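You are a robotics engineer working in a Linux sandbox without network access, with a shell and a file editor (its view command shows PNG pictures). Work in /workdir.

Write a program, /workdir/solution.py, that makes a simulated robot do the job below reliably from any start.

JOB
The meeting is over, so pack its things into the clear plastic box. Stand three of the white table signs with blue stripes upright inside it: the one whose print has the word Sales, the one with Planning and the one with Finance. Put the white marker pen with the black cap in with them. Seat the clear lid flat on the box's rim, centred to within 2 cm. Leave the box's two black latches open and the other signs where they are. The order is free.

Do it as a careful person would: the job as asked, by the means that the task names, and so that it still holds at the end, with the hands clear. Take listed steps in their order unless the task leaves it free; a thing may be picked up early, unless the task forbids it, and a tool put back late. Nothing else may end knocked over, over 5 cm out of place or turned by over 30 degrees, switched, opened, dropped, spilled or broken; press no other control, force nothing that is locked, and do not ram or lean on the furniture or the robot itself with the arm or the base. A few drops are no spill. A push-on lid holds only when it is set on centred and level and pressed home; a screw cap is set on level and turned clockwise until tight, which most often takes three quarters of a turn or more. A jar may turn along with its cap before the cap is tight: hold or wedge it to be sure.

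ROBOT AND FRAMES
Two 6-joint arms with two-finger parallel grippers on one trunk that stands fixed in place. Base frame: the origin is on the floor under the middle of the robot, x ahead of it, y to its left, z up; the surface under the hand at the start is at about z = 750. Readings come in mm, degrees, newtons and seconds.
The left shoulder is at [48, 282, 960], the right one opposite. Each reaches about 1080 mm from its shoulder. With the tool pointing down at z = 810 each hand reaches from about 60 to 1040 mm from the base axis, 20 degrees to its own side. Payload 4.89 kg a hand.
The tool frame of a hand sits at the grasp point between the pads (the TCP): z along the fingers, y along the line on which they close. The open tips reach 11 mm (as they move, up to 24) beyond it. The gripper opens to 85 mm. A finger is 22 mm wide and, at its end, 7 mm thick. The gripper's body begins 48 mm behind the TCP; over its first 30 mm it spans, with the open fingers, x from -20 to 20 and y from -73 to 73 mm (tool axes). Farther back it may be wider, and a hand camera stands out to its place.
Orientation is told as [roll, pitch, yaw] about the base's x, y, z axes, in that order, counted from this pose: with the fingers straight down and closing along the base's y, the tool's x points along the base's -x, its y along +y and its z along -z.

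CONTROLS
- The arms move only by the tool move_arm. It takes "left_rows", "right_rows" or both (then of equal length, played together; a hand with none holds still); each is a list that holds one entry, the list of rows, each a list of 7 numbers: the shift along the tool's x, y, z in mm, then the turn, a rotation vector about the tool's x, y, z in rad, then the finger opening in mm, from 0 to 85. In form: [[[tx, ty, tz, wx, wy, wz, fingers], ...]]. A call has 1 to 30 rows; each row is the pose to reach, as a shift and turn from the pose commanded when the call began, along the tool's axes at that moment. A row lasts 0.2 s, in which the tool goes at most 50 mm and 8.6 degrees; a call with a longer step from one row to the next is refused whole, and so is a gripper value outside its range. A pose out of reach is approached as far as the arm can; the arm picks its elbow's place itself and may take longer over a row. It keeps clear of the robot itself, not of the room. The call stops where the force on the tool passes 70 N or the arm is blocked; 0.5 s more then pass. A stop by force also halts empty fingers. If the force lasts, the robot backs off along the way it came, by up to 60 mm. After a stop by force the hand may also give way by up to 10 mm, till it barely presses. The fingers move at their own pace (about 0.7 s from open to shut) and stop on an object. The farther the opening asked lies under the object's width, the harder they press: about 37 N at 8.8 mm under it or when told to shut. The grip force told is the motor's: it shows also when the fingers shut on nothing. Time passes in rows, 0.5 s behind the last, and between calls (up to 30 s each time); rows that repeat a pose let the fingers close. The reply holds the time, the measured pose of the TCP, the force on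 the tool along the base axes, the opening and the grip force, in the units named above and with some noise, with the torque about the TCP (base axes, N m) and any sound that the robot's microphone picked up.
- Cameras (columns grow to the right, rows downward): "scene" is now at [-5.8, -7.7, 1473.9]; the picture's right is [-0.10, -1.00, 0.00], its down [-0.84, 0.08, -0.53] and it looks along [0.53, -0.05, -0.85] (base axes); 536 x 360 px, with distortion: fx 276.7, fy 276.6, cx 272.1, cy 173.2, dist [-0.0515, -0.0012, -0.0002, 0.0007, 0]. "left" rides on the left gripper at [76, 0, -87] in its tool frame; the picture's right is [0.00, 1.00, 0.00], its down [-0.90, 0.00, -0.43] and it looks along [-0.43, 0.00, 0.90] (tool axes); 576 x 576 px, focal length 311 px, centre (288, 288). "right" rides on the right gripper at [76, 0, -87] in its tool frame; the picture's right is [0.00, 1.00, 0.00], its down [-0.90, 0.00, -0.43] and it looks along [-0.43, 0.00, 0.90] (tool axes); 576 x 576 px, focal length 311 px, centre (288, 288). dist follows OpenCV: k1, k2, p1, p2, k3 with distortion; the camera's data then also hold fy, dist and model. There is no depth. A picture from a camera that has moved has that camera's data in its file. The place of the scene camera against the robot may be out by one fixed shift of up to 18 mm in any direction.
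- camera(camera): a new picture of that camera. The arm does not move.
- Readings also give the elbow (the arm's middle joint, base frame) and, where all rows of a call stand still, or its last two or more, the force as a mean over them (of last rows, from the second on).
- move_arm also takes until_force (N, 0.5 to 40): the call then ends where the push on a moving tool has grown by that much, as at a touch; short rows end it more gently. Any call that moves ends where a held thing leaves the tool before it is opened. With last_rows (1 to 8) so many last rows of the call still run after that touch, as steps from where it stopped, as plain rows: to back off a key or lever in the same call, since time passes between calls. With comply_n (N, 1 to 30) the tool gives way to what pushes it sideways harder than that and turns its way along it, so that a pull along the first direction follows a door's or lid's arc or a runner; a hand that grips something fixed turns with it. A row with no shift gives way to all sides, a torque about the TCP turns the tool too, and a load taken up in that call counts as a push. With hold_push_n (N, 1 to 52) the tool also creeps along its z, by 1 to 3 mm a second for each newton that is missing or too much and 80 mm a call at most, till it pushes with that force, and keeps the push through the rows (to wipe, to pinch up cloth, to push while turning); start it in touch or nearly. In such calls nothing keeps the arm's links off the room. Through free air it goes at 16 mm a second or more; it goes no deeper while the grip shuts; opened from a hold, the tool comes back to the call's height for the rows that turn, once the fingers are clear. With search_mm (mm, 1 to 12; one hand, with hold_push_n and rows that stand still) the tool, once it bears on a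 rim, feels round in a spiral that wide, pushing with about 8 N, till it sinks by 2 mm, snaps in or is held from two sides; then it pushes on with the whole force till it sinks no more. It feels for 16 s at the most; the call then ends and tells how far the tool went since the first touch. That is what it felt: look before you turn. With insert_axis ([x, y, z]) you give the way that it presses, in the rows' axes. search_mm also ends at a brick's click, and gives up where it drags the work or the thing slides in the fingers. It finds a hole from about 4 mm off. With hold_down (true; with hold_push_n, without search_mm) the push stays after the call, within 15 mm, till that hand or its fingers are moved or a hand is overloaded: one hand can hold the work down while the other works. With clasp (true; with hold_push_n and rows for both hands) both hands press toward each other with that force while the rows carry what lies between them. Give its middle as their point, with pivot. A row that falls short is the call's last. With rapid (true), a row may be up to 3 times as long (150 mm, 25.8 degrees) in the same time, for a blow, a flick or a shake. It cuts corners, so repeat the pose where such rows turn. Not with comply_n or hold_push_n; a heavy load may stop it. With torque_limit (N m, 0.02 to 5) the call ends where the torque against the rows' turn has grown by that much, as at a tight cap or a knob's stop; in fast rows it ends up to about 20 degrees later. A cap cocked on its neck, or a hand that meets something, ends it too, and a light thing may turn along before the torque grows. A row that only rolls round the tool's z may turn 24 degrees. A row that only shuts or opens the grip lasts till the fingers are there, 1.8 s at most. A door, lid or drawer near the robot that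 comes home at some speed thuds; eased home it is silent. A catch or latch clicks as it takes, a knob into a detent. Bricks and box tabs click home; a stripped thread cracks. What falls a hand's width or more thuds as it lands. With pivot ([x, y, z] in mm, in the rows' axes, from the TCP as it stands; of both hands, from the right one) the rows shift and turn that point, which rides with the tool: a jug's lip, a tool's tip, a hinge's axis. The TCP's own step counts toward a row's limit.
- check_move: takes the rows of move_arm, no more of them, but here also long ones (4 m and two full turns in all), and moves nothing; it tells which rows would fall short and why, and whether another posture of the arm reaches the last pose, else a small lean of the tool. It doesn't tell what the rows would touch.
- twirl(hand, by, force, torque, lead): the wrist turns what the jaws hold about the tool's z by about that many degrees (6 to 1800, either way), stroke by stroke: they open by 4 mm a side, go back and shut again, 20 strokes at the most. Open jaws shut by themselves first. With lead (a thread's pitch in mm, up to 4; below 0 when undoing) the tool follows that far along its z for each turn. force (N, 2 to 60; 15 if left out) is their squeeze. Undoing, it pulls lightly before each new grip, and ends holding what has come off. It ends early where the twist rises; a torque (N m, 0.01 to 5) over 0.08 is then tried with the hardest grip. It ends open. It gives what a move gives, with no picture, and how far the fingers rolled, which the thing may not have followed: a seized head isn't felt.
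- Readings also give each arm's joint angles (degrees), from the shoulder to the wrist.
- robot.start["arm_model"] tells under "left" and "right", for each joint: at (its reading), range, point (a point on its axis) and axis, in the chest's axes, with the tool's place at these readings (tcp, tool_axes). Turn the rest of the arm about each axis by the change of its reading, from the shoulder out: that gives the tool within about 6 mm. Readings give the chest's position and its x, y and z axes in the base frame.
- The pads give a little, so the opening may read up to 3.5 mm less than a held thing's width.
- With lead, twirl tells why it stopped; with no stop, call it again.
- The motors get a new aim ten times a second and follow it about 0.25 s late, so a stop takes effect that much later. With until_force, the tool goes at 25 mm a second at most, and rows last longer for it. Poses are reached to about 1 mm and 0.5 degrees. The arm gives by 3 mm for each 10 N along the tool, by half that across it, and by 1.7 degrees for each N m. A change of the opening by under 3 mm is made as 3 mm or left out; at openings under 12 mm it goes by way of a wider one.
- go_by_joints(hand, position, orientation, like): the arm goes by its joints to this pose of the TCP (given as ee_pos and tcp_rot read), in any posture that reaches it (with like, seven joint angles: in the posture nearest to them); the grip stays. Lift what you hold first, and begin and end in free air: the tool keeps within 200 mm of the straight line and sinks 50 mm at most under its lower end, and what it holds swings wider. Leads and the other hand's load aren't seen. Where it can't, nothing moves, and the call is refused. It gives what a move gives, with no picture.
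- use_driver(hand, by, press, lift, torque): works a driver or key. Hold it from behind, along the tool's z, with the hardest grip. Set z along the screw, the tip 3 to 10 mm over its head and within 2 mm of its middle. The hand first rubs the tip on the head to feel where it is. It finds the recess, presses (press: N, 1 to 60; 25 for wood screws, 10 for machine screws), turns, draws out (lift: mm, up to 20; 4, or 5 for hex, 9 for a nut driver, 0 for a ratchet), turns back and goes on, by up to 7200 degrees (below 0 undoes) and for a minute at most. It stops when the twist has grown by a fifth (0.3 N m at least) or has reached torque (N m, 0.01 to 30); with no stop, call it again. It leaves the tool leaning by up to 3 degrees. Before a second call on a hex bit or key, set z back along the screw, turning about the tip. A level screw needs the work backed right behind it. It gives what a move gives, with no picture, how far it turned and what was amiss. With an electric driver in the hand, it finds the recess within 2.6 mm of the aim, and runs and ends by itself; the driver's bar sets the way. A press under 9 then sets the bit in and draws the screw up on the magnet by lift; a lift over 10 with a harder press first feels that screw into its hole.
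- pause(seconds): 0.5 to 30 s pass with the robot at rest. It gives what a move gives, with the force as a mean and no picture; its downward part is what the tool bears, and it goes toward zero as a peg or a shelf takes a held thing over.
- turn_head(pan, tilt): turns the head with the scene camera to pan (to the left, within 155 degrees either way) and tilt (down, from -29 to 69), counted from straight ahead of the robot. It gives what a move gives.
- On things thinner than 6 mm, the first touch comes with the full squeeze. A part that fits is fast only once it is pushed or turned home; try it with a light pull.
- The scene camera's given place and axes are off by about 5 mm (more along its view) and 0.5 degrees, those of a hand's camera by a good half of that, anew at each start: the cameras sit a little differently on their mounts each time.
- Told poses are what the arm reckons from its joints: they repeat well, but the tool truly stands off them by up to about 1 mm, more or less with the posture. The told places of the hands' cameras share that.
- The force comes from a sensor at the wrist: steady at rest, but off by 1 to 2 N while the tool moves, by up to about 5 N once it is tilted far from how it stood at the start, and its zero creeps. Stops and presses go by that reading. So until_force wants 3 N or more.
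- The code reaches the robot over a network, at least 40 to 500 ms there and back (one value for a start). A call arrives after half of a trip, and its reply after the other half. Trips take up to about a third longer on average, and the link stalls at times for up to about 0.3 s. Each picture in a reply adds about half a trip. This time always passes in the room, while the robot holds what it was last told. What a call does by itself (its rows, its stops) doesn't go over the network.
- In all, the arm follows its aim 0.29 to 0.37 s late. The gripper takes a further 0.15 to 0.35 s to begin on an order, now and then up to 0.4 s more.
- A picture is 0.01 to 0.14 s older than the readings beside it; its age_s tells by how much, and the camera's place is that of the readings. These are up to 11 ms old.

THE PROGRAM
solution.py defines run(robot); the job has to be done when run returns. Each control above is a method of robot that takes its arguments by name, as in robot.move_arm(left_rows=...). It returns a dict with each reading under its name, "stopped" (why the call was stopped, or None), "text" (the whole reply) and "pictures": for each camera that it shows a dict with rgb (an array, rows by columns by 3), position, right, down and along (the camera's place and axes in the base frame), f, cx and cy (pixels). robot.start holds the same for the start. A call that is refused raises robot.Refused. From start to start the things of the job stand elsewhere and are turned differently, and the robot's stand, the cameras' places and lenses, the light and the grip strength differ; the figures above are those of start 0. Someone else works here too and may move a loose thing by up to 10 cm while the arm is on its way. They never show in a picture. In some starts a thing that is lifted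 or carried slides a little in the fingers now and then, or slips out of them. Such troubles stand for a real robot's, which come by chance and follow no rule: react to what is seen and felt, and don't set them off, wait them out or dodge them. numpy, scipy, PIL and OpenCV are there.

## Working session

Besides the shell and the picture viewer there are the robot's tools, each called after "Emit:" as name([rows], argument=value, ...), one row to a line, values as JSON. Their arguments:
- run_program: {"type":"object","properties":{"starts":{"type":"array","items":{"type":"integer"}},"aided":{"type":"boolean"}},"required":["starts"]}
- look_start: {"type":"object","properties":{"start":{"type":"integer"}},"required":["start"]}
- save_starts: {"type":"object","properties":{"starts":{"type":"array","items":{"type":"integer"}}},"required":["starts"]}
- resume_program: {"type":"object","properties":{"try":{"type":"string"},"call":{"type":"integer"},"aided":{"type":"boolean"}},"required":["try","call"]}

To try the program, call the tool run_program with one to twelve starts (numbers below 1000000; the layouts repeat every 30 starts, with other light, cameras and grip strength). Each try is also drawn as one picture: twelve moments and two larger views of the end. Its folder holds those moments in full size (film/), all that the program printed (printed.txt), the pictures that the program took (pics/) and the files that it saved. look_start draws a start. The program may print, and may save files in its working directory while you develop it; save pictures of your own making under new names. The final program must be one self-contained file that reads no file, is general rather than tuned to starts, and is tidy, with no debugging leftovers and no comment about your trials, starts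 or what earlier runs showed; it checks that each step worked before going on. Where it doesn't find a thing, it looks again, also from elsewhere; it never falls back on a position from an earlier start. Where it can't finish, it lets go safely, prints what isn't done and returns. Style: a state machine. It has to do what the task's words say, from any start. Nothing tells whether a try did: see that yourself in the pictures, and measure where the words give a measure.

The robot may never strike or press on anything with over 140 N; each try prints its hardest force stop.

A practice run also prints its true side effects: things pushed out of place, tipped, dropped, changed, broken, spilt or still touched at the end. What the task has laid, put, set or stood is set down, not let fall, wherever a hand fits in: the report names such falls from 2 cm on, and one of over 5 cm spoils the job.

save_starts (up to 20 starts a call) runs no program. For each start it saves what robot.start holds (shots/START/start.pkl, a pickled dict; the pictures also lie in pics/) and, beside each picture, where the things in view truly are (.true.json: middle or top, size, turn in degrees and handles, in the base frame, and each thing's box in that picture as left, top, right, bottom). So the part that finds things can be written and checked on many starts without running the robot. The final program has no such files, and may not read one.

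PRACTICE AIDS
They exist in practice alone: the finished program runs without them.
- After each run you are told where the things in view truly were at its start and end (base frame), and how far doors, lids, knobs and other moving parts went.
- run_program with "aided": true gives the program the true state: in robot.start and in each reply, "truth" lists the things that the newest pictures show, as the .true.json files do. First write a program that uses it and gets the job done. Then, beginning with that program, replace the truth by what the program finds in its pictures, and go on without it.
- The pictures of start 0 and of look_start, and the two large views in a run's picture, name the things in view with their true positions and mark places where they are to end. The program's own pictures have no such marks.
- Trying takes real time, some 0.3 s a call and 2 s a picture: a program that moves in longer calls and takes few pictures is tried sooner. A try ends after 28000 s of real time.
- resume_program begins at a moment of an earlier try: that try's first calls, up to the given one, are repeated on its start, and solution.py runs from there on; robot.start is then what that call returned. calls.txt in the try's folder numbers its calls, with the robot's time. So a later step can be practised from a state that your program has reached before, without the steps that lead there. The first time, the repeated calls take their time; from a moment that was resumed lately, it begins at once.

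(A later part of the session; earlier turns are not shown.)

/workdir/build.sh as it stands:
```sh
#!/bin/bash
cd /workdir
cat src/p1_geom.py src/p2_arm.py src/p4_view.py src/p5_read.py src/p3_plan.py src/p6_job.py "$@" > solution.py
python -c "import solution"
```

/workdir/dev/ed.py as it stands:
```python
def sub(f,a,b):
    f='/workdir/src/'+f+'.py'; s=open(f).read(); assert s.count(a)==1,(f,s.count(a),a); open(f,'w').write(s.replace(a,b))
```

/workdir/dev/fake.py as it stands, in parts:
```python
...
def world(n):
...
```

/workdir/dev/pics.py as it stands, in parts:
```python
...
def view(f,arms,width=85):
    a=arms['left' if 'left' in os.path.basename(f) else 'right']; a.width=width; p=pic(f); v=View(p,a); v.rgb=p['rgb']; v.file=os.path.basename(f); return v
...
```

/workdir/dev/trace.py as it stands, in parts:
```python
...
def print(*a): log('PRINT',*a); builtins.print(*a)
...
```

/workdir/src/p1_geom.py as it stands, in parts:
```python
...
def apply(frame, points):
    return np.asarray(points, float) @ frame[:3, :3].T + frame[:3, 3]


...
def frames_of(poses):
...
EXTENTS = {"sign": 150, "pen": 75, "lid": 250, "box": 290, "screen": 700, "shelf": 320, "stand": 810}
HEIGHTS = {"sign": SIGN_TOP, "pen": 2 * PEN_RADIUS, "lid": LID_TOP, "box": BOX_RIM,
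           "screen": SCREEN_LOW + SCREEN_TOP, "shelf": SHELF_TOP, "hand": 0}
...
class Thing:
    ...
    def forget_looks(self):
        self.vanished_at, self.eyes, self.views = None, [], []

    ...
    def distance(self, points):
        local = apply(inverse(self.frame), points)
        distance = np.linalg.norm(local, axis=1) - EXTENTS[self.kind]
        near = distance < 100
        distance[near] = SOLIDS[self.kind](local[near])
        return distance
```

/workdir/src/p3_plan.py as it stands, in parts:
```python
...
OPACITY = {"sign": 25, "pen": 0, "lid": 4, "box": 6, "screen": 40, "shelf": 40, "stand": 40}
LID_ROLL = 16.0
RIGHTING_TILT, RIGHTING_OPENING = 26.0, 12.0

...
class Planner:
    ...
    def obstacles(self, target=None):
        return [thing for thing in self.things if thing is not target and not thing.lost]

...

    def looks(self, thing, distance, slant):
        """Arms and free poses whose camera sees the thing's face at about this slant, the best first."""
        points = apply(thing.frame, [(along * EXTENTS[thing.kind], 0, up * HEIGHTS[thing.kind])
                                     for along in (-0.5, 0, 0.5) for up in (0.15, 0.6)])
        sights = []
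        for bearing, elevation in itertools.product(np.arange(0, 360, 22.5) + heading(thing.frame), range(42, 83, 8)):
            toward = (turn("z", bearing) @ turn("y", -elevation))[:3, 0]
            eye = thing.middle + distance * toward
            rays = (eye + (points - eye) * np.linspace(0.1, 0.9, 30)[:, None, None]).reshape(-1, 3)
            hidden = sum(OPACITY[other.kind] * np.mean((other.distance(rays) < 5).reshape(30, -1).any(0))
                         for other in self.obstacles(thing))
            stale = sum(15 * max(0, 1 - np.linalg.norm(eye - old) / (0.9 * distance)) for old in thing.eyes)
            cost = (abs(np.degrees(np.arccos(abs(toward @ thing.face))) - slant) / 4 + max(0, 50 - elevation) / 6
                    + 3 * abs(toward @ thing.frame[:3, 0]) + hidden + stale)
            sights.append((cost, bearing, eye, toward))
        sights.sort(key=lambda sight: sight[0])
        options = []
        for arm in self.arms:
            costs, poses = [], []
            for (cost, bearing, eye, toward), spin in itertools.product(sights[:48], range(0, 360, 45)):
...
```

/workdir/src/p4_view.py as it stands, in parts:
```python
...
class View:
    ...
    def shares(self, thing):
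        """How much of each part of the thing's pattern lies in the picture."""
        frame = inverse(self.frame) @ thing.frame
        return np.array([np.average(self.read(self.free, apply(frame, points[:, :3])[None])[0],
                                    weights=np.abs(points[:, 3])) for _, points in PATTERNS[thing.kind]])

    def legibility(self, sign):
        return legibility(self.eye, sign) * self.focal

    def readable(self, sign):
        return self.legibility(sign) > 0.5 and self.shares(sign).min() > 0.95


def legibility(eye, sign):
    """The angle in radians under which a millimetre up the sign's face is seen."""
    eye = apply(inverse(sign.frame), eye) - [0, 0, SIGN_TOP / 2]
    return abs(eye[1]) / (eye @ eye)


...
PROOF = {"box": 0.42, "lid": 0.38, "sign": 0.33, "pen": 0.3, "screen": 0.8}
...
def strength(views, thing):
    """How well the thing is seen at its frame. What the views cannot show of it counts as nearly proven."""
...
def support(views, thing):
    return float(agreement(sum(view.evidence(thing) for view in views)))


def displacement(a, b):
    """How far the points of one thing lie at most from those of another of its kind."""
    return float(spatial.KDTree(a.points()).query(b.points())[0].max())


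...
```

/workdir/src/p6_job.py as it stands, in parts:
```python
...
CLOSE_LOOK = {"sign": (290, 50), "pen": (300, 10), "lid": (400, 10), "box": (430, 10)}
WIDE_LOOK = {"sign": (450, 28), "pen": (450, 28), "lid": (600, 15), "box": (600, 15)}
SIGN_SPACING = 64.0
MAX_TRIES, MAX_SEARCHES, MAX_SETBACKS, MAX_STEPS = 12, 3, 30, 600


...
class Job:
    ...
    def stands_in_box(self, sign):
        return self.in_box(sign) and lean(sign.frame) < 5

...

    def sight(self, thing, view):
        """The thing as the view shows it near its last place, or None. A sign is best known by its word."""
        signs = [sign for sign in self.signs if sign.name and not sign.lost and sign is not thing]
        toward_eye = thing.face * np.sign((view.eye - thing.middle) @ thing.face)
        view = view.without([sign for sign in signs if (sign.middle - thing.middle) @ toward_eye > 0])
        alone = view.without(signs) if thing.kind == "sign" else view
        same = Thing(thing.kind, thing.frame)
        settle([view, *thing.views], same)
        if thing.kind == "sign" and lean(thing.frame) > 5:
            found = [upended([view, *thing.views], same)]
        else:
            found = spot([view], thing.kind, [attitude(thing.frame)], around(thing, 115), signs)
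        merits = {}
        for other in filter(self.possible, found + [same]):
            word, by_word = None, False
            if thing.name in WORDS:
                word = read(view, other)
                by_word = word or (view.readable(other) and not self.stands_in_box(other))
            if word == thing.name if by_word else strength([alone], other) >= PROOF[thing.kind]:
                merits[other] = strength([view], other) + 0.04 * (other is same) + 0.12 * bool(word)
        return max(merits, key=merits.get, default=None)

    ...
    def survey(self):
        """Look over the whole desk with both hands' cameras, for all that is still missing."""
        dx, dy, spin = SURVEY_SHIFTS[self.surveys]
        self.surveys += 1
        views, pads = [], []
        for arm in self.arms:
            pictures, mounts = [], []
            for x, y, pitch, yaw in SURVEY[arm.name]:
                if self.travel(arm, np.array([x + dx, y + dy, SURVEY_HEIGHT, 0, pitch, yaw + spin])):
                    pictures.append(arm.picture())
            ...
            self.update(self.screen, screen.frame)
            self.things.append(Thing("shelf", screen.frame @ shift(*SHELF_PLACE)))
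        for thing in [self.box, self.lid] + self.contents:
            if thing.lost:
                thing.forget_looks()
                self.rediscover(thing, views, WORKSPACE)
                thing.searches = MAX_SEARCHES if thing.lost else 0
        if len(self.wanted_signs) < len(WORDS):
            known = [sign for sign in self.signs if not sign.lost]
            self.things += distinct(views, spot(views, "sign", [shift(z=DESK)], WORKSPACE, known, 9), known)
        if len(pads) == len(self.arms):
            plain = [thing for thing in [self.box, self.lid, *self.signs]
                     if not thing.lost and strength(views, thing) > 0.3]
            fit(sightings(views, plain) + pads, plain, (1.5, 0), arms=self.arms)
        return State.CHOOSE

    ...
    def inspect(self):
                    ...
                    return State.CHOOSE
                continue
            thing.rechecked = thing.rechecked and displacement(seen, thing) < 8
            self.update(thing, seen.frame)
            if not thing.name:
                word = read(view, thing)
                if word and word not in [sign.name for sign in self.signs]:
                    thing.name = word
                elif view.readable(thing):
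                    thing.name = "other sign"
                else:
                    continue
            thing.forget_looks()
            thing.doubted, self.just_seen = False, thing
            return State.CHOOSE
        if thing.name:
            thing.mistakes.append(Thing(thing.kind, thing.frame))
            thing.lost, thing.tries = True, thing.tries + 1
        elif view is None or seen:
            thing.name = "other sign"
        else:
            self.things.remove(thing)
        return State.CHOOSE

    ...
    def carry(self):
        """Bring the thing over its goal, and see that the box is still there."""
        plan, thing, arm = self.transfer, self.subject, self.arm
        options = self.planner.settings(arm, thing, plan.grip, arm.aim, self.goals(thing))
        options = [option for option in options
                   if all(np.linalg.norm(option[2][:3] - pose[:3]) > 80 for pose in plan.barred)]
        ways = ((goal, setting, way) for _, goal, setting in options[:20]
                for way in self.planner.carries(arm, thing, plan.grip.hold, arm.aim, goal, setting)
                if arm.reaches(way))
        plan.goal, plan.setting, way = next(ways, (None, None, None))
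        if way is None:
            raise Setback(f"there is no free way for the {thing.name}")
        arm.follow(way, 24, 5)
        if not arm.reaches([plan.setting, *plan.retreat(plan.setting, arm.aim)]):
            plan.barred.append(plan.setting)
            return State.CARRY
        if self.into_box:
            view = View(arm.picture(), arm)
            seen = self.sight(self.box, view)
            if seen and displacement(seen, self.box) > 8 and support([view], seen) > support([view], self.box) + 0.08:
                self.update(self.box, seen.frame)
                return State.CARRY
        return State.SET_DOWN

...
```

```bash
cd /workdir; cat > /tmp/e4.py <<'E'
from ed import sub
sub('p3_plan','''    def looks(self, thing, distance, slant):
        """Arms and free poses whose camera sees the thing's face at about this slant, the best first."""
        points = apply(thing.frame, [(along * EXTENTS[thing.kind], 0, up * HEIGHTS[thing.kind])
                                     for along in (-0.5, 0, 0.5) for up in (0.15, 0.6)])
        sights = []
''','''    def hidden(self, thing, eye, heights=(0.15, 0.55)):
        """How much stands between the eye and the thing, at these parts of its height."""
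        points = apply(thing.frame, [(along * EXTENTS[thing.kind], 0, up * HEIGHTS[thing.kind])
                                     for along in np.linspace(-0.6, 0.6, 5) for up in heights])
        rays = (eye + (points - eye) * np.linspace(0.1, 0.9, 30)[:, None, None]).reshape(-1, 3)
        return sum(OPACITY[other.kind] * np.mean((other.distance(rays) < 5).reshape(30, -1).any(0))
                   for other in self.obstacles(thing))

    def looks(self, thing, distance, slant):
        """Arms and free poses whose camera sees the thing's face at about this slant, the best first."""
        sights = []
''')
sub('p3_plan','''            rays = (eye + (points - eye) * np.linspace(0.1, 0.9, 30)[:, None, None]).reshape(-1, 3)
            hidden = sum(OPACITY[other.kind] * np.mean((other.distance(rays) < 5).reshape(30, -1).any(0))
                         for other in self.obstacles(thing))
''','''            hidden = self.hidden(thing, eye) if thing.name else 5 * self.hidden(thing, eye, [PRINT_LINE])
''')
sub('p3_plan','''LID_ROLL = 16.0
''','''PRINT_LINE = 0.5
LID_ROLL = 16.0
''')
sub('p6_job','''    def sight(self, thing, view):
        """The thing as the view shows it near its last place, or None. A sign is best known by its word."""
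''','''    def readable(self, sign, view):
        """Whether the view shows the whole line of the sign's print, near enough and with nothing in front of it."""
        return (view.legibility(sign) > 0.5 and view.shares(sign).min() > 0.95
                and not self.planner.hidden(sign, view.eye, [PRINT_LINE]))

    def sight(self, thing, view, strictness=1.0):
        """The thing as the view shows it near its last place, or None. A sign is best known by its word."""
''')
sub('p6_job','''(view.readable(other) and not self.stands_in_box(other))
            if word == thing.name if by_word else strength([alone], other) >= PROOF[thing.kind]:''',
'''(self.readable(other, view) and not self.stands_in_box(other))
            if word == thing.name if by_word else strength([alone], other) >= strictness * PROOF[thing.kind]:''')
sub('p4_view','''
    def readable(self, sign):
        return self.legibility(sign) > 0.5 and self.shares(sign).min() > 0.95
''','')
sub('p6_job','''            seen = self.sight(self.box, view)
            if seen and displacement(seen, self.box) > 8 and support([view], seen) > support([view], self.box) + 0.08:
''','''            seen = self.sight(self.box, view, 0.7)
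            if seen and displacement(seen, self.box) > 10 and support([view], seen) > support([view], self.box) + 0.1:
''')
sub('p6_job','''                elif view.readable(thing):
                    thing.name = "other sign"
                else:
                    continue
            thing.forget_looks()
''','''                elif self.readable(thing, view):
                    break
                else:
                    continue
            thing.forget_looks()
''')
sub('p6_job','''        elif view is None or seen:
            thing.name = "other sign"
''','''        elif view is None or seen or thing.tries:
            thing.name = OTHER_SIGN
''')
sub('p6_job','''            known = [sign for sign in self.signs if not sign.lost]
            self.things +=''','''            known = [sign for sign in self.signs if not sign.lost]
            for sign in known:
                if sign.name == OTHER_SIGN:
                    sign.name, sign.tries = "", sign.tries + 1
            self.things +=''')
sub('p6_job','''        """Look over the whole desk with both hands' cameras, for all that is still missing."""''',
'''        """Look over the whole desk with both hands' cameras for all that is missing; have other signs read anew."""''')
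sub('p6_job','''SIGN_SPACING = 64.0
''','''SIGN_SPACING = 64.0
OTHER_SIGN = "other sign"
''')
E
./py /tmp/e4.py; ./build.sh dev/trace.py; cat > /tmp/l1.py <<'E'
from fake import *
for n in range(30):
    j=world(n); out=[]
    for name in ['other sign','Finance','Sales','Planning']:
        th=j.by[name]; r=[]
        for nm in ('',name):
            th.name=nm; t0=time.time()
            arm,pose=j.planner.looks(th,*CLOSE_LOOK['sign'])[0]; eye=apply(frames_of(pose),arm.mount[:3,3])
            r.append('%s h%.1f l%.2f'%(arm.name[0],j.planner.hidden(th,eye,[.5]),legibility(eye,th)*311))
        out.append(name[:3]+' '+' / '.join(r))
    print(n,' | '.join(out),'%.1f'%(time.time()-t0))
E
./py /tmp/l1.py
```

```text
0 oth l h0.0 l0.69 / l h0.0 l0.69 | Fin r h0.0 l0.69 / r h0.0 l0.69 | Sal r h0.0 l0.69 / r h0.0 l0.69 | Pla r h0.0 l0.69 / r h0.0 l0.69 0.4
1 oth l h0.0 l0.69 / l h0.0 l0.69 | Fin r h0.0 l0.69 / r h0.0 l0.69 | Sal r h0.0 l0.69 / r h0.0 l0.69 | Pla r h0.0 l0.69 / r h0.0 l0.69 0.6
2 oth l h0.0 l0.69 / l h0.0 l0.69 | Fin l h0.0 l0.69 / l h0.0 l0.69 | Sal r h0.0 l0.69 / r h0.0 l0.69 | Pla r h0.0 l0.69 / r h0.0 l0.69 0.4
3 oth l h0.0 l0.69 / l h0.0 l0.69 | Fin l h0.0 l0.69 / l h0.0 l0.69 | Sal r h0.0 l0.69 / r h0.0 l0.69 | Pla r h0.0 l0.69 / r h0.0 l0.69 0.4
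4 oth l h0.0 l0.69 / l h0.0 l0.69 | Fin l h0.0 l0.69 / l h0.0 l0.69 | Sal r h0.0 l0.69 / r h0.0 l0.69 | Pla r h0.0 l0.69 / r h0.0 l0.69 0.4
5 oth l h0.0 l0.69 / l h0.0 l0.69 | Fin l h0.0 l0.69 / l h0.0 l0.69 | Sal r h0.0 l0.69 / r h0.0 l0.69 | Pla r h0.0 l0.69 / r h0.0 l0.69 0.4
6 oth l h0.0 l0.69 / l h0.0 l0.69 | Fin l h0.0 l0.69 / l h0.0 l0.69 | Sal r h0.0 l0.69 / r h0.0 l0.69 | Pla r h0.0 l0.69 / r h0.0 l0.69 0.4
7 oth l h0.0 l0.69 / l h0.0 l0.69 | Fin l h0.0 l0.69 / l h0.0 l0.69 | Sal r h0.0 l0.69 / r h0.0 l0.69 | Pla r h0.0 l0.69 / r h0.0 l0.69 0.3
8 oth l h0.0 l0.69 / l h0.0 l0.69 | Fin l h0.0 l0.69 / l h0.0 l0.69 | Sal r h0.0 l0.69 / r h0.0 l0.69 | Pla r h0.0 l0.69 / r h0.0 l0.69 0.5
9 oth l h0.0 l0.69 / l h0.0 l0.69 | Fin l h0.0 l0.64 / l h0.0 l0.64 | Sal r h0.0 l0.69 / r h0.0 l0.69 | Pla r h0.0 l0.69 / r h0.0 l0.69 0.4
10 oth l h0.0 l0.69 / l h0.0 l0.69 | Fin l h0.0 l0.69 / l h0.0 l0.69 | Sal r h0.0 l0.64 / r h1.2 l0.69 | Pla r h0.0 l0.69 / r h0.0 l0.69 0.4
11 oth l h0.0 l0.69 / l h0.0 l0.69 | Fin l h0.0 l0.64 / l h0.0 l0.64 | Sal r h0.0 l0.69 / r h0.0 l0.69 | Pla r h0.0 l0.69 / r h0.0 l0.69 0.4
12 oth l h0.0 l0.69 / l h0.0 l0.69 | Fin l h0.0 l0.69 / l h0.0 l0.69 | Sal r h0.0 l0.69 / r h0.0 l0.69 | Pla r h0.0 l0.69 / r h0.0 l0.69 0.4
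13 oth l h0.0 l0.69 / l h0.0 l0.69 | Fin l h0.0 l0.69 / l h0.0 l0.69 | Sal r h0.0 l0.69 / r h0.0 l0.69 | Pla r h0.0 l0.69 / r h0.0 l0.69 0.4
14 oth l h0.0 l0.69 / l h0.0 l0.69 | Fin l h0.0 l0.69 / l h0.0 l0.69 | Sal r h0.0 l0.69 / r h0.0 l0.69 | Pla r h0.0 l0.69 / r h0.0 l0.69 0.4
15 oth l h0.0 l0.69 / l h0.0 l0.69 | Fin l h0.0 l0.69 / l h0.0 l0.69 | Sal r h0.0 l0.69 / r h0.0 l0.69 | Pla r h0.0 l0.69 / r h0.0 l0.69 0.3
16 oth l h0.0 l0.69 / l h0.0 l0.69 | Fin l h0.0 l0.69 / l h0.0 l0.69 | Sal r h0.0 l0.69 / r h0.0 l0.69 | Pla r h0.0 l0.69 / r h0.0 l0.69 0.6
17 oth l h0.0 l0.69 / l h0.0 l0.69 | Fin l h0.0 l0.69 / l h0.0 l0.69 | Sal r h0.0 l0.69 / r h0.0 l0.69 | Pla r h0.0 l0.69 / r h0.0 l0.69 0.4
18 oth l h0.0 l0.69 / l h0.0 l0.69 | Fin l h0.0 l0.69 / l h0.0 l0.69 | Sal r h0.0 l0.69 / r h0.0 l0.69 | Pla r h0.0 l0.69 / r h0.0 l0.69 0.3
19 oth l h0.0 l0.69 / l h0.0 l0.69 | Fin l h0.0 l0.64 / l h0.0 l0.64 | Sal r h0.0 l0.69 / r h0.0 l0.69 | Pla r h0.0 l0.69 / r h0.0 l0.69 0.5
20 oth l h0.0 l0.69 / l h0.0 l0.69 | Fin l h0.0 l0.69 / l h0.0 l0.69 | Sal r h0.0 l0.69 / r h0.0 l0.69 | Pla r h0.0 l0.69 / r h0.0 l0.69 0.5
21 oth l h0.0 l0.69 / l h0.0 l0.69 | Fin l h0.0 l0.69 / l h0.0 l0.69 | Sal r h0.0 l0.69 / r h0.0 l0.69 | Pla r h0.0 l0.69 / r h0.0 l0.69 0.4
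22 oth l h0.0 l0.69 / l h0.0 l0.69 | Fin l h0.0 l0.69 / l h0.0 l0.69 | Sal r h0.0 l0.69 / r h0.0 l0.69 | Pla r h0.0 l0.69 / r h0.0 l0.69 0.4
23 oth l h0.0 l0.69 / l h0.0 l0.69 | Fin l h0.0 l0.69 / l h0.0 l0.69 | Sal r h0.0 l0.69 / r h0.0 l0.69 | Pla r h0.0 l0.69 / r h0.0 l0.69 0.5
24 oth l h0.0 l0.69 / l h0.0 l0.69 | Fin l h0.0 l0.69 / l h0.0 l0.69 | Sal r h0.0 l0.69 / r h0.0 l0.69 | Pla r h0.0 l0.69 / r h0.0 l0.69 0.4
25 oth l h0.0 l0.69 / l h0.0 l0.69 | Fin l h0.0 l0.69 / l h0.0 l0.69 | Sal r h0.0 l0.69 / r h0.0 l0.69 | Pla r h0.0 l0.69 / r h0.0 l0.69 0.2
26 oth l h0.0 l0.69 / l h0.0 l0.69 | Fin l h0.0 l0.69 / l h0.0 l0.69 | Sal r h0.0 l0.69 / r h0.0 l0.69 | Pla r h0.0 l0.69 / r h0.0 l0.69 0.4
27 oth l h0.0 l0.69 / l h0.0 l0.69 | Fin l h0.0 l0.69 / l h0.0 l0.69 | Sal r h0.0 l0.69 / r h0.0 l0.69 | Pla r h0.0 l0.69 / r h0.0 l0.69 0.2
28 oth l h0.0 l0.69 / l h0.0 l0.69 | Fin l h0.0 l0.69 / l h0.0 l0.69 | Sal r h0.0 l0.69 / r h0.0 l0.69 | Pla r h0.0 l0.69 / r h0.0 l0.69 0.3
29 oth l h0.0 l0.69 / l h0.0 l0.69 | Fin l h0.0 l0.69 / l h0.0 l0.69 | Sal r h0.0 l0.69 / r h0.0 l0.69 | Pla r h0.0 l0.69 / r h0.0 l0.69 0.3
```

```bash
cd /workdir && ls && cat build.sh && wc -l src/*.py solution.py && awk 'length>120' solution.py | head
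```

```text
build.sh
dev
pics
py
runs
shots
solution.py
src
src_old
start0
viz
#!/bin/bash
cd /workdir
cat src/p1_geom.py src/p2_arm.py src/p4_view.py src/p5_read.py src/p3_plan.py src/p6_job.py "$@" > solution.py
python -c "import solution"
   288 src/p1_geom.py
   198 src/p2_arm.py
   335 src/p3_plan.py
   460 src/p4_view.py
    79 src/p5_read.py
   549 src/p6_job.py
  1998 solution.py
  3907 total
            frames = (frames[:, None] @ (centre @ nudges(steps, 60 / EXTENTS[kind]) @ inverse(centre))).reshape(-1, 4, 4)
        s.r=robot; s.start=robot.start; s.Refused=robot.Refused; s.n=0; s.truth=robot.start.get('truth',[]); s.t=0; s.prev={}
            ex={k:r[k] for k in r if k not in s.start and 'joints allow' not in k and 'mean force' not in k and k!='taken' and k!='stops so far' and 'stopped in' not in k}
                log('      #%d'%s.n,name,np.round(r[h+'_ee_pos'],1).tolist(),'w',r[h+'_gripper_width'],'F',r[h+'_ft_force'],(r['stopped'] or '')[:70],ex or '')
        except Setback: log('#%d-%d t%.0f'%(n0,sp.n,sp.t),name.upper(),self.subject and self.subject.name,'-> setback'); raise
        if name=='survey': more=' '.join('%s%s'%(t.name or '?',fr(t.frame)) for t in self.things if not t.lost and t.kind not in('stand','shelf'))+' lens '+str([a.lens_steps.round(2).tolist() for a in self.arms])
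        elif name in('inspect','search'): more='%s %s doubt=%d lost=%d done=%d %s'%(th.name,fr(th.frame),th.doubted,th.lost,self.done(th),versus(self,th))
        elif name=='plan': p=self.transfer; more='%s %s'%(th.name,p and (p.arm.name,p.grasp.round().tolist(),'foot' if p.grip.by_foot else '','box' if self.into_box else 'DESK',fr(p.goal),len(p.exit)))
        log('#%d-%d t%.0f cpu%.1f'%(n0,sp.n,sp.t,time.process_time()-t0),name.upper(),more,'' if out is State.CHOOSE else '->'+out.name)
    SIGHTS.append(dict(n=self.link.robot.n,width=view.arm.width,index=self.things.index(thing),things=[(t.kind,t.frame,t.name,t.lost) for t in self.things],truth=self.link.robot.truth,result=r and r.frame,state=sys._getframe(1).f_code.co_name))
```

```bash
cd /workdir && cat src/p6_job.py
```

```text
# ---------------------------------------------------------------- the job

WORKSPACE = (150, 950, -900, 850)
SURVEY_HEIGHT = DESK + 440
# x, y, pitch and yaw of the hand
SURVEY = {"left": [(330, 320, -5, 0), (520, 500, -10, -90), (660, 380, 20, 0), (600, 200, -25, 0), (520, 130, -10, 90)],
          "right": [(330, -380, -5, 0), (520, -520, -10, 90), (660, -400, 20, 0), (600, -330, -25, 0),
                    (520, -200, -10, -90)]}
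SURVEY_SHIFTS = [(0, 0, 0), (60, 80, 25), (-40, -80, -25), (40, -40, 40), (-30, 50, -40)]
# distance and slant of a close look
CLOSE_LOOK = {"sign": (290, 50), "pen": (300, 10), "lid": (400, 10), "box": (430, 10)}
WIDE_LOOK = {"sign": (450, 28), "pen": (450, 28), "lid": (600, 15), "box": (600, 15)}
SIGN_SPACING = 64.0
OTHER_SIGN = "other sign"
MAX_TRIES, MAX_SEARCHES, MAX_SETBACKS, MAX_STEPS = 12, 3, 30, 600


class State(enum.Enum):
    START = enum.auto()
    SURVEY = enum.auto()
    CHOOSE = enum.auto()
    INSPECT = enum.auto()
    SEARCH = enum.auto()
    PLAN = enum.auto()
    APPROACH = enum.auto()
    TAKE = enum.auto()
    CARRY = enum.auto()
    SET_DOWN = enum.auto()
    RECOVER = enum.auto()
    FINISH = enum.auto()
    DONE = enum.auto()


class Job:
    """The state machine. Each state is the method of its name, and returns the next state."""

    def __init__(self, robot):
        self.link = Link(robot)
        self.arms = [Arm(self.link, "left"), Arm(self.link, "right")]
        self.box, self.lid, self.pen, self.screen = (
            Thing(kind, np.eye(4), kind, lost=True) for kind in ("box", "lid", "pen", "screen"))
        self.things = [self.box, self.lid, self.pen, self.screen, Thing("stand", standing(0, 0, 0))]
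        self.planner = Planner(self.arms, self.things, self.screen)
        self.arm = self.arms[0]     # the one that may be away from its parking pose
        self.subject = None         # the thing that is being dealt with
        self.just_seen = None
        self.transfer = None
        self.into_box = True
        self.way_out = []
        self.surveys = 0

    def run(self):
        state, steps, setbacks = State.START, 0, 0
        while state is not State.DONE:
            steps += 1
            if steps > MAX_STEPS or setbacks > MAX_SETBACKS:
                state = State.FINISH
            try:
                state = getattr(self, state.name.lower())()
            except Exception as setback:
                print(f"Setback in {state.name}: {setback}")
                setbacks += 1
                state = State.DONE if state is State.FINISH else State.RECOVER
        left = self.undone()
        print("Not done: " + "; ".join(left) + "." if left else "All is packed and the lid is seated.")

    # ---- what is known

    @property
    def signs(self):
        return [thing for thing in self.things if thing.kind == "sign"]

    @property
    def wanted_signs(self):
        return [sign for sign in self.signs if sign.name in WORDS]

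    @property
    def contents(self):
        """What has to go into the box, as far as it has been found."""
        return [self.pen] + self.wanted_signs

    def in_box(self, thing):
        points = apply(inverse(self.box.frame), thing.points())
        return bool((np.abs(points[:, :2]) < MOUTH_HALF).all() and points[:, 2].max() < BOX_RIM - 10)

    def stands_in_box(self, sign):
        return self.in_box(sign) and lean(sign.frame) < 5

    def done(self, thing):
        """Whether the thing was set down and seen in its place. A sign must also leave room for the others."""
        if self.box.lost or thing.lost or thing.doubted or not thing.placed:
            return False
        local = inverse(self.box.frame) @ thing.frame
        if thing is self.lid:
            return bool(np.hypot(*local[:2, 3]) < 8 and abs(local[2, 3] - LID_SEAT) < 4 and lean(local) < 1.5)
        if thing is self.pen:
            return self.in_box(thing)
        ends = apply(local, [(-SIGN_HALF, 0, 0), (SIGN_HALF, 0, 0)])[:, 1]
        in_line = bool(np.abs(ends - SIGN_SPACING * round(ends.mean() / SIGN_SPACING)).max() < 14)
        return self.stands_in_box(thing) and (in_line or all(map(self.stands_in_box, self.wanted_signs)))

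    def packed(self):
        return sum(self.done(thing) for thing in self.contents) == len(WORDS) + 1

    def undone(self):
        packed = [thing.name for thing in self.contents if self.done(thing)]
        left = [f"the {word} sign is not standing in the box" for word in WORDS if word not in packed]
        left += ["the pen is not in the box"] * (self.pen.name not in packed)
        return left + ["the lid is not seated on the box"] * (not self.done(self.lid))

    def rank(self, thing):
        """First what has fallen over or onto the box, from the top down, then the pen; last what keeps failing."""
        points = apply(inverse(self.box.frame), thing.points())
        astray = lean(thing.frame) > 5 or (np.abs(points[:, :2]) < RIM_HALF).all(1).any()
        return thing.tries // 5, -thing.middle[2] * astray, thing is not self.pen, thing.tries

    def goals(self, thing):
        """Costs and frames of the places at which the thing should end."""
        if not self.into_box:
            return self.planner.free_places(thing)
        if thing is self.lid:
            return [(0, self.box.frame @ shift(z=LID_SEAT))]
        floor = self.box.frame @ shift(z=BOX_FLOOR)
        if thing is self.pen:
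            return [(abs(across) / 10, floor @ standing(end * 110, across, 90, 0))
                    for end in (-1, 1) for across in (0, -20, 20)]
        return [(abs(abs(along) - 35) / 8, floor @ shift(along, slot * SIGN_SPACING))
                for along in (-35, 35, -45, 45, -20, 20, 0) for slot in (-1, 0, 1)]

    def update(self, thing, frame):
        """Take over a newly seen frame. What stands in the box goes along with it, and rests on its floor."""
        if thing is self.box and not thing.lost:
            travel = displacement(thing, Thing("box", frame))
            frame = frame @ turn("z", 180 * round((heading(thing.frame) - heading(frame)) / 180))
            for other in self.contents + [self.lid]:
                if travel > 8 and other.placed and apart(other.frame, thing.frame) < RIM_HALF[0]:
                    other.frame = frame @ inverse(thing.frame) @ other.frame
                    other.doubted |= travel > 30
        thing.frame, thing.lost = frame, False
        if thing in self.contents and not self.box.lost and self.in_box(thing):
            thing.frame = shift(z=max(0, DESK + BOX_FLOOR - thing.lowest)) @ frame

    def covered(self):
        """Whether the lid lies on the box or leans against it."""
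        if self.lid.lost or self.box.lost:
            return False
        points = apply(inverse(self.box.frame), self.lid.points())
        return bool(((np.abs(points[:, :2]) < RIM_HALF).all(1) & (points[:, 2] > 60)).any())

    def possible(self, thing):
        """False for what would lie in the desk or on its head, and for a lid that dips into the box or floats."""
        if thing.lowest < DESK - 15 or lean(thing.frame) > 150:
            return False
        if thing.kind != "lid" or self.box.lost:
            return True
        points = apply(inverse(self.box.frame), thing.points())
        over = points[(np.abs(points[:, :2]) < FLOOR_HALF).all(1), 2]
        return over.min() > BOX_RIM - 30 if len(over) else thing.lowest < DESK + 25

    def readable(self, sign, view):
        """Whether the view shows the whole line of the sign's print, near enough and with nothing in front of it."""
        return (view.legibility(sign) > 0.5 and view.shares(sign).min() > 0.95
                and not self.planner.hidden(sign, view.eye, [PRINT_LINE]))

    def sight(self, thing, view, strictness=1.0):
        """The thing as the view shows it near its last place, or None. A sign is best known by its word."""
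        signs = [sign for sign in self.signs if sign.name and not sign.lost and sign is not thing]
        toward_eye = thing.face * np.sign((view.eye - thing.middle) @ thing.face)
        view = view.without([sign for sign in signs if (sign.middle - thing.middle) @ toward_eye > 0])
        alone = view.without(signs) if thing.kind == "sign" else view
        same = Thing(thing.kind, thing.frame)
        settle([view, *thing.views], same)
        if thing.kind == "sign" and lean(thing.frame) > 5:
            found = [upended([view, *thing.views], same)]
        else:
            found = spot([view], thing.kind, [attitude(thing.frame)], around(thing, 115), signs)
        merits = {}
        for other in filter(self.possible, found + [same]):
            word, by_word = None, False
            if thing.name in WORDS:
                word = read(view, other)
                by_word = word or (self.readable(other, view) and not self.stands_in_box(other))
            if word == thing.name if by_word else strength([alone], other) >= strictness * PROOF[thing.kind]:
                merits[other] = strength([view], other) + 0.04 * (other is same) + 0.12 * bool(word)
        return max(merits, key=merits.get, default=None)

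    def mixed_up(self, thing, view):
        """If another of the three signs is found in this one's place, change their names over."""
        word = read(view, thing) if thing.name in WORDS else None
        for other in self.wanted_signs:
            if other is not thing and other.name == word:
                other.name, thing.name = thing.name, other.name
                other.placed = thing.placed = other.placed and thing.placed
                other.doubted = thing.doubted = True
                return True
        return False

    # ---- moves

    def drive(self, arm, goal):
        ways = self.planner.routes(arm, arm.aim, arm.unwound(goal), max(arm.opening, arm.width))
        for way in itertools.islice(ways, 3):
            if arm.reaches(way):
                arm.follow(way)
                return True
        return False

    def travel(self, arm, goal, opening=OPEN):
        """Bring the empty hand to the goal, the other arm being parked first. False if there is no way."""
        if arm is not self.arm:
            if not self.drive(self.arm, self.arm.park):
                return False
            self.arm = arm
        arm.opening = opening
        return self.drive(arm, goal)

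    def look(self, thing, distance, slant):
        for arm, pose in self.planner.looks(thing, distance, slant)[:12]:
            if self.travel(arm, pose):
                return View(arm.picture(), arm)
        return None

    def lose_load(self):
        """What the hand held has left it, and has to be searched for from there."""
        thing, self.arm.load = self.arm.load, None
        thing.frame, thing.lost = self.arm.frame @ inverse(self.transfer.grip.hold), True
        thing.forget_looks()

    def let_go(self):
        """Lower what the hand holds until it rests on something, and open the fingers."""
        arm = self.arm
        start = arm.aim
        arm.feel(at_height(start, DESK + 15))
        self.lose_load()
        arm.grip(self.transfer.grip.opening)
        arm.follow([start], 25)

    # ---- states

    def start(self):
        for arm in self.arms:
            arm.follow([arm.park])
        return State.SURVEY

    def survey(self):
        """Look over the whole desk with both hands' cameras for all that is missing; have other signs read anew."""
        dx, dy, spin = SURVEY_SHIFTS[self.surveys]
        self.surveys += 1
        views, pads = [], []
        for arm in self.arms:
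            pictures, mounts = [], []
            for x, y, pitch, yaw in SURVEY[arm.name]:
                if self.travel(arm, np.array([x + dx, y + dy, SURVEY_HEIGHT, 0, pitch, yaw + spin])):
                    pictures.append(arm.picture())
                    mounts.append(inverse(arm.frame) @ camera_frame(pictures[-1]))
            if pictures and not arm.lens_steps.any():
                arm.mount = np.mean(mounts, 0)
                pads.append(calibrate(arm, pictures))
            views += [View(picture, arm) for picture in pictures]
        if not views:
            raise Setback("no picture of the desk could be taken")
        if self.screen.lost:
            screen = spot(views, "screen", [shift(z=DESK)], (650, 1050, -200, 250))[0]
            if support(views, screen) < PROOF["screen"]:
                return State.CHOOSE
            self.update(self.screen, screen.frame)
            self.things.append(Thing("shelf", screen.frame @ shift(*SHELF_PLACE)))
        for thing in [self.box, self.lid] + self.contents:
            if thing.lost:
                thing.forget_looks()
                self.rediscover(thing, views, WORKSPACE)
                thing.searches = MAX_SEARCHES if thing.lost else 0
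        if len(self.wanted_signs) < len(WORDS):
            known = [sign for sign in self.signs if not sign.lost]
            for sign in known:
                if sign.name == OTHER_SIGN:
                    sign.name, sign.tries = "", sign.tries + 1
            self.things += distinct(views, spot(views, "sign", [shift(z=DESK)], WORKSPACE, known, 9), known)
        if len(pads) == len(self.arms):
            plain = [thing for thing in [self.box, self.lid, *self.signs]
                     if not thing.lost and strength(views, thing) > 0.3]
            fit(sightings(views, plain) + pads, plain, (1.5, 0), arms=self.arms)
        return State.CHOOSE

    def rediscover(self, thing, views, region):
        """Take the likeliest place of a lost thing from the views. A close look has to confirm it."""
        known = [other for other in self.planner.obstacles(thing) if other.kind == thing.kind]
        views, proof = [view.without(known) for view in views], PROOF[thing.kind]

        plain = spot(views, thing.kind, fallen_rests(thing.kind) if thing.tries else [shift(z=DESK)], region, known, 3)
        askew = []
        if thing is self.lid and not self.box.lost:
            if not any(strength(views, other) > 1.3 * proof and self.possible(other) for other in plain):
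                askew = sift(views, "lid", "outline", leaning_lids(self.box))
        elif thing.kind == "sign" and region is not WORKSPACE and len(views) > 1:
            askew = sift(views, "sign", "sign", tumbled_signs(views, region))
            askew += [upended(views, other) for other in askew]

        def merit(other):
            errors = sum(displacement(other, wrong) < 15 for wrong in thing.mistakes)
            return support(views, other) * (1 if other in plain else 0.9) / 2 ** errors

        found = [other for other in plain + askew
                 if merit(other) > proof and strength(views, other) > 0.5 * proof and self.possible(other)]
        if found:
            self.update(thing, max(found, key=merit).frame)
            thing.doubted = thing is self.box or thing.tries > 0

    def choose(self):
        """Decide what to do next: find, confirm, or move something."""
        can_survey = self.surveys < len(SURVEY_SHIFTS)
        if self.screen.lost:
            return State.SURVEY if can_survey else State.FINISH
        active = [thing for thing in [self.box, self.lid] + self.contents if thing.tries < MAX_TRIES]
        missing = [thing for thing in active if thing.lost and not self.covered()]
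        for self.subject in missing:
            if self.subject.searches < MAX_SEARCHES:
                return State.SEARCH
        for self.subject in sorted(self.signs, key=lambda sign: -sign.place[1]):
            if not self.subject.name:
                return State.INSPECT
        if can_survey and (missing or len(self.wanted_signs) < len(WORDS)):
            return State.SURVEY
        active = [thing for thing in active if not thing.lost]
        if self.box not in active or not self.undone():
            return State.FINISH
        for self.subject in active:
            if self.subject.doubted:
                return State.INSPECT
        todo = [self.lid] if self.packed() or self.covered() else [t for t in self.contents if not self.done(t)]
        todo = [thing for thing in todo if thing in active]
        if not todo:
            return State.FINISH
        self.subject = min(todo, key=self.rank)
        return State.PLAN if self.subject is self.just_seen else State.INSPECT

    def inspect(self):
        """Take a close look at the subject to confirm and refine its place, and read it if it is a new sign."""
        thing, self.just_seen = self.subject, None
        for _ in range(2):
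            view = self.look(thing, *CLOSE_LOOK[thing.kind])
            if view is None:
                break
            thing.eyes.append(view.eye)
            seen = self.sight(thing, view)
            if seen is None:
                if self.mixed_up(thing, view):
                    return State.CHOOSE
                continue
            thing.rechecked = thing.rechecked and displacement(seen, thing) < 8
            self.update(thing, seen.frame)
            if not thing.name:
                word = read(view, thing)
                if word and word not in [sign.name for sign in self.signs]:
                    thing.name = word
                elif self.readable(thing, view):
                    break
                else:
                    continue
            thing.forget_looks()
            thing.doubted, self.just_seen = False, thing
            return State.CHOOSE
        if thing.name:
            thing.mistakes.append(Thing(thing.kind, thing.frame))
            thing.lost, thing.tries = True, thing.tries + 1
        elif view is None or seen or thing.tries:
            thing.name = OTHER_SIGN
        else:
            self.things.remove(thing)
        return State.CHOOSE

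    def search(self):
        """Look for a lost thing round the place where it was last, from new sides each time."""
        thing = self.subject
        thing.searches += 1
        thing.vanished_at = thing.vanished_at or tuple(thing.middle[:2])
        area = Thing("pen", standing(*thing.vanished_at, 30 * thing.searches, DESK + 40), eyes=thing.eyes)
        for _ in range(4):
            view = self.look(area, *WIDE_LOOK[thing.kind])
            if view:
                thing.eyes.append(view.eye)
                thing.views.append(view)
        if thing.views:
            self.rediscover(thing, thing.views, around(area, 300))
            thing.doubted, thing.eyes = True, thing.eyes if thing.lost else []
        return State.CHOOSE

    def plan(self):
        """Choose arm, grip and goal. What cannot go straight into the box is first put on a free part of the desk."""
        thing, self.just_seen = self.subject, None
        thing.tries += 1
        ready = thing is not self.lid or self.packed()
        ways = [(True, False)] * ready + [(False, True)] * (thing.kind == "sign") + [(False, False)]
        for snug, (self.into_box, by_foot) in itertools.product((False, True), ways):
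            self.transfer = self.planner.transfer(thing, self.goals(thing), by_foot, snug)
            if self.transfer:
                return State.APPROACH
        thing.tries += MAX_TRIES // 4
        return State.CHOOSE

    def approach(self):
        """Go over the thing, see that it is still there, and bring the open fingers round it."""
        plan, thing = self.transfer, self.subject
        arm, peek = plan.arm, plan.hover
        thing.misses.append(plan.grasp)
        if thing.kind == "sign":
            poses = [moved(plan.hover, *(side * thing.frame[:2, 1])) for side in (0, -75, 75)]
            poses = [pose for pose in poses if self.planner.path_room(arm, [plan.hover, pose], 40) >= MARGIN] or [peek]
            peek = max(poses, key=lambda pose: min(0.0016, legibility(apply(frames_of(pose), arm.mount[:3, 3]), thing)))
        if not self.travel(arm, peek, plan.opening):
            return State.CHOOSE
        view = View(arm.picture(), arm)
        seen = self.sight(thing, view)
        changed = displacement(seen, thing) > 8 if seen else strength([view], thing) < 0.7 * PROOF[thing.kind]
        if changed and not thing.rechecked:
            thing.rechecked = True
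            thing.misses.pop()
            return State.CHOOSE
        arm.follow([plan.hover], 25)
        if not arm.reaches([plan.grasp, *plan.exit]):
            return State.CHOOSE
        self.way_out = [plan.hover]
        up = thing.frame[:3, 2] if thing is self.lid else -frames_of(plan.grasp)[:3, 2]
        if thing is self.lid:
            touched = arm.feel(moved(plan.grasp, *(14 * up)), 5) or arm.feel(moved(plan.grasp, *(-12 * up)), 3, 1.5)
        else:
            touched = arm.feel(plan.grasp, 5)
        if touched and (arm.aim[:3] - plan.grasp[:3]) @ up > (4.5 if thing is self.lid else 8):
            raise Setback(f"the fingers met something before they were round the {thing.name}")
        if touched and thing is not self.lid:
            arm.play(np.array([moved(arm.aim, *(3.2 * up))] * 2))
        return State.TAKE

    def take(self):
        """Shut the fingers, check the grip and lift."""
        plan, thing, arm = self.transfer, self.subject, self.arm
        arm.grip(0)
        if not -2.5 < arm.width - HELD_WIDTH[thing.kind] < (6 if plan.grip.by_foot else 3):
            arm.grip(plan.opening)
            raise Setback(f"the fingers did not close on the {thing.name}")
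        thing.misses, thing.mistakes, thing.searches = [], [], 0
        thing.placed = thing.rechecked = False
        arm.load, arm.load_width, self.way_out = thing, min(arm.width, HELD_WIDTH[thing.kind]), plan.exit[-1:]
        arm.follow(plan.exit, 20, 4)
        self.way_out = []
        return State.CARRY

    def carry(self):
        """Bring the thing over its goal, and see that the box is still there."""
        plan, thing, arm = self.transfer, self.subject, self.arm
        options = self.planner.settings(arm, thing, plan.grip, arm.aim, self.goals(thing))
        options = [option for option in options
                   if all(np.linalg.norm(option[2][:3] - pose[:3]) > 80 for pose in plan.barred)]
        ways = ((goal, setting, way) for _, goal, setting in options[:20]
                for way in self.planner.carries(arm, thing, plan.grip.hold, arm.aim, goal, setting)
                if arm.reaches(way))
        plan.goal, plan.setting, way = next(ways, (None, None, None))
        if way is None:
            raise Setback(f"there is no free way for the {thing.name}")
        arm.follow(way, 24, 5)
        if not arm.reaches([plan.setting, *plan.retreat(plan.setting, arm.aim)]):
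            plan.barred.append(plan.setting)
            return State.CARRY
        if self.into_box:
            view = View(arm.picture(), arm)
            seen = self.sight(self.box, view, 0.7)
            if seen and displacement(seen, self.box) > 10 and support([view], seen) > support([view], self.box) + 0.1:
                self.update(self.box, seen.frame)
                return State.CARRY
        return State.SET_DOWN

    def set_down(self):
        """Lower the thing until it rests, let go and draw back."""
        plan, thing, arm = self.transfer, self.subject, self.arm
        self.way_out = [arm.aim]
        if thing is self.lid and self.into_box:
            self.hook_lid()
        elif not arm.feel(moved(plan.setting, z=9)):
            arm.feel(moved(plan.setting, z=-12), step=1.5)
        if arm.aim[2] - plan.setting[2] > 35:
            raise Setback(f"the {thing.name} met something above its place")
        arm.load = None
        thing.frame, thing.placed, thing.doubted = plan.goal, True, True
        if self.into_box:
            last = thing is not self.lid and all(other.placed for other in self.contents)
            for other in [self.box] + self.wanted_signs * last:
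                other.doubted = True
        self.way_out = plan.retreat(arm.aim, self.way_out[0])
        arm.grip(RIGHTING_OPENING if plan.grip.by_foot else plan.grip.opening - 4)
        for speed in (4, 15, 25) if plan.grip.by_foot else (25,):
            arm.follow(self.way_out[:1], speed)
            self.way_out.pop(0)
        return State.CHOOSE

    def hook_lid(self):
        """Work the far skirt of the lid down over the rim, draw the box square with it, and lower the near side."""
        plan, arm = self.transfer, self.arm
        tool = frames_of(plan.setting)
        far = plan.goal[:3, 3] - tool[:3, 3]
        axes = plan.goal @ turn("z", 90 * round((np.degrees(np.arctan2(far[1], far[0])) - heading(plan.goal)) / 90))
        axes[:3, 3] = tool[:3, 3]

        def pose(ahead, aside, up, tilt):
            frame = axes @ shift(ahead, aside, up) @ turn("y", tilt) @ inverse(axes) @ tool
            return arm.unwound(pose_of(frame))

        arm.follow([pose(5, 0, 55, 5)], 10, 2)
        arm.feel(pose(5, 0, 20, 5), 6)
        for ahead, aside, tilt in ((5, 5, 5.3), (4, -5, 5.6), (3, 3, 6), (0, 1, 6), (-10, 1, 6), (-8, 1, 5.5)):
            arm.feel(pose(ahead, aside, 20, tilt), 12, 3)
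        if not arm.feel(pose(-8, 1, 2, 1), 6, 2):
            arm.feel(pose(-8, 1, -6, 0), 5, 1.5)

    def recover(self):
        """Get clear after a setback, and doubt all near the hand that may have been disturbed."""
        arm, self.just_seen = self.arm, None
        for thing in [self.box, self.lid] + self.contents:
            sheltered = thing is not self.lid and self.done(thing) and (thing is self.pen or self.subject is self.lid)
            if apart(thing.frame, arm.frame) < 200 + EXTENTS[thing.kind] and not sheltered:
                thing.doubted = True
        if arm.load is not None and not arm.holding:
            self.lose_load()
            self.link.call("pause", seconds=1.5)
        rise = 30 if arm.aim[2] < SURVEY_HEIGHT else 0
        ways = [self.way_out] + [[moved(arm.aim, x, y, rise)] for x, y in ((0, 0), (30, 0), (0, 30), (0, -30))]
        self.way_out = []
        arm.follow(next((way for way in ways if way and arm.reaches(way)), ways[1]), 20)
        if arm.load is None:
            return State.CHOOSE
        if self.into_box:
            self.into_box = False
            return State.CARRY
        self.let_go()
        return State.CHOOSE

    def finish(self):
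        """Put down what is still held, and take the hands clear."""
        if self.arm.holding:
            self.let_go()
        self.arm.load = None
        if not self.drive(self.arm, self.arm.park):
            self.arm.follow([at_height(self.arm.aim, SURVEY_HEIGHT)], 20)
        return State.DONE


def run(robot):
    Job(robot).run()
```

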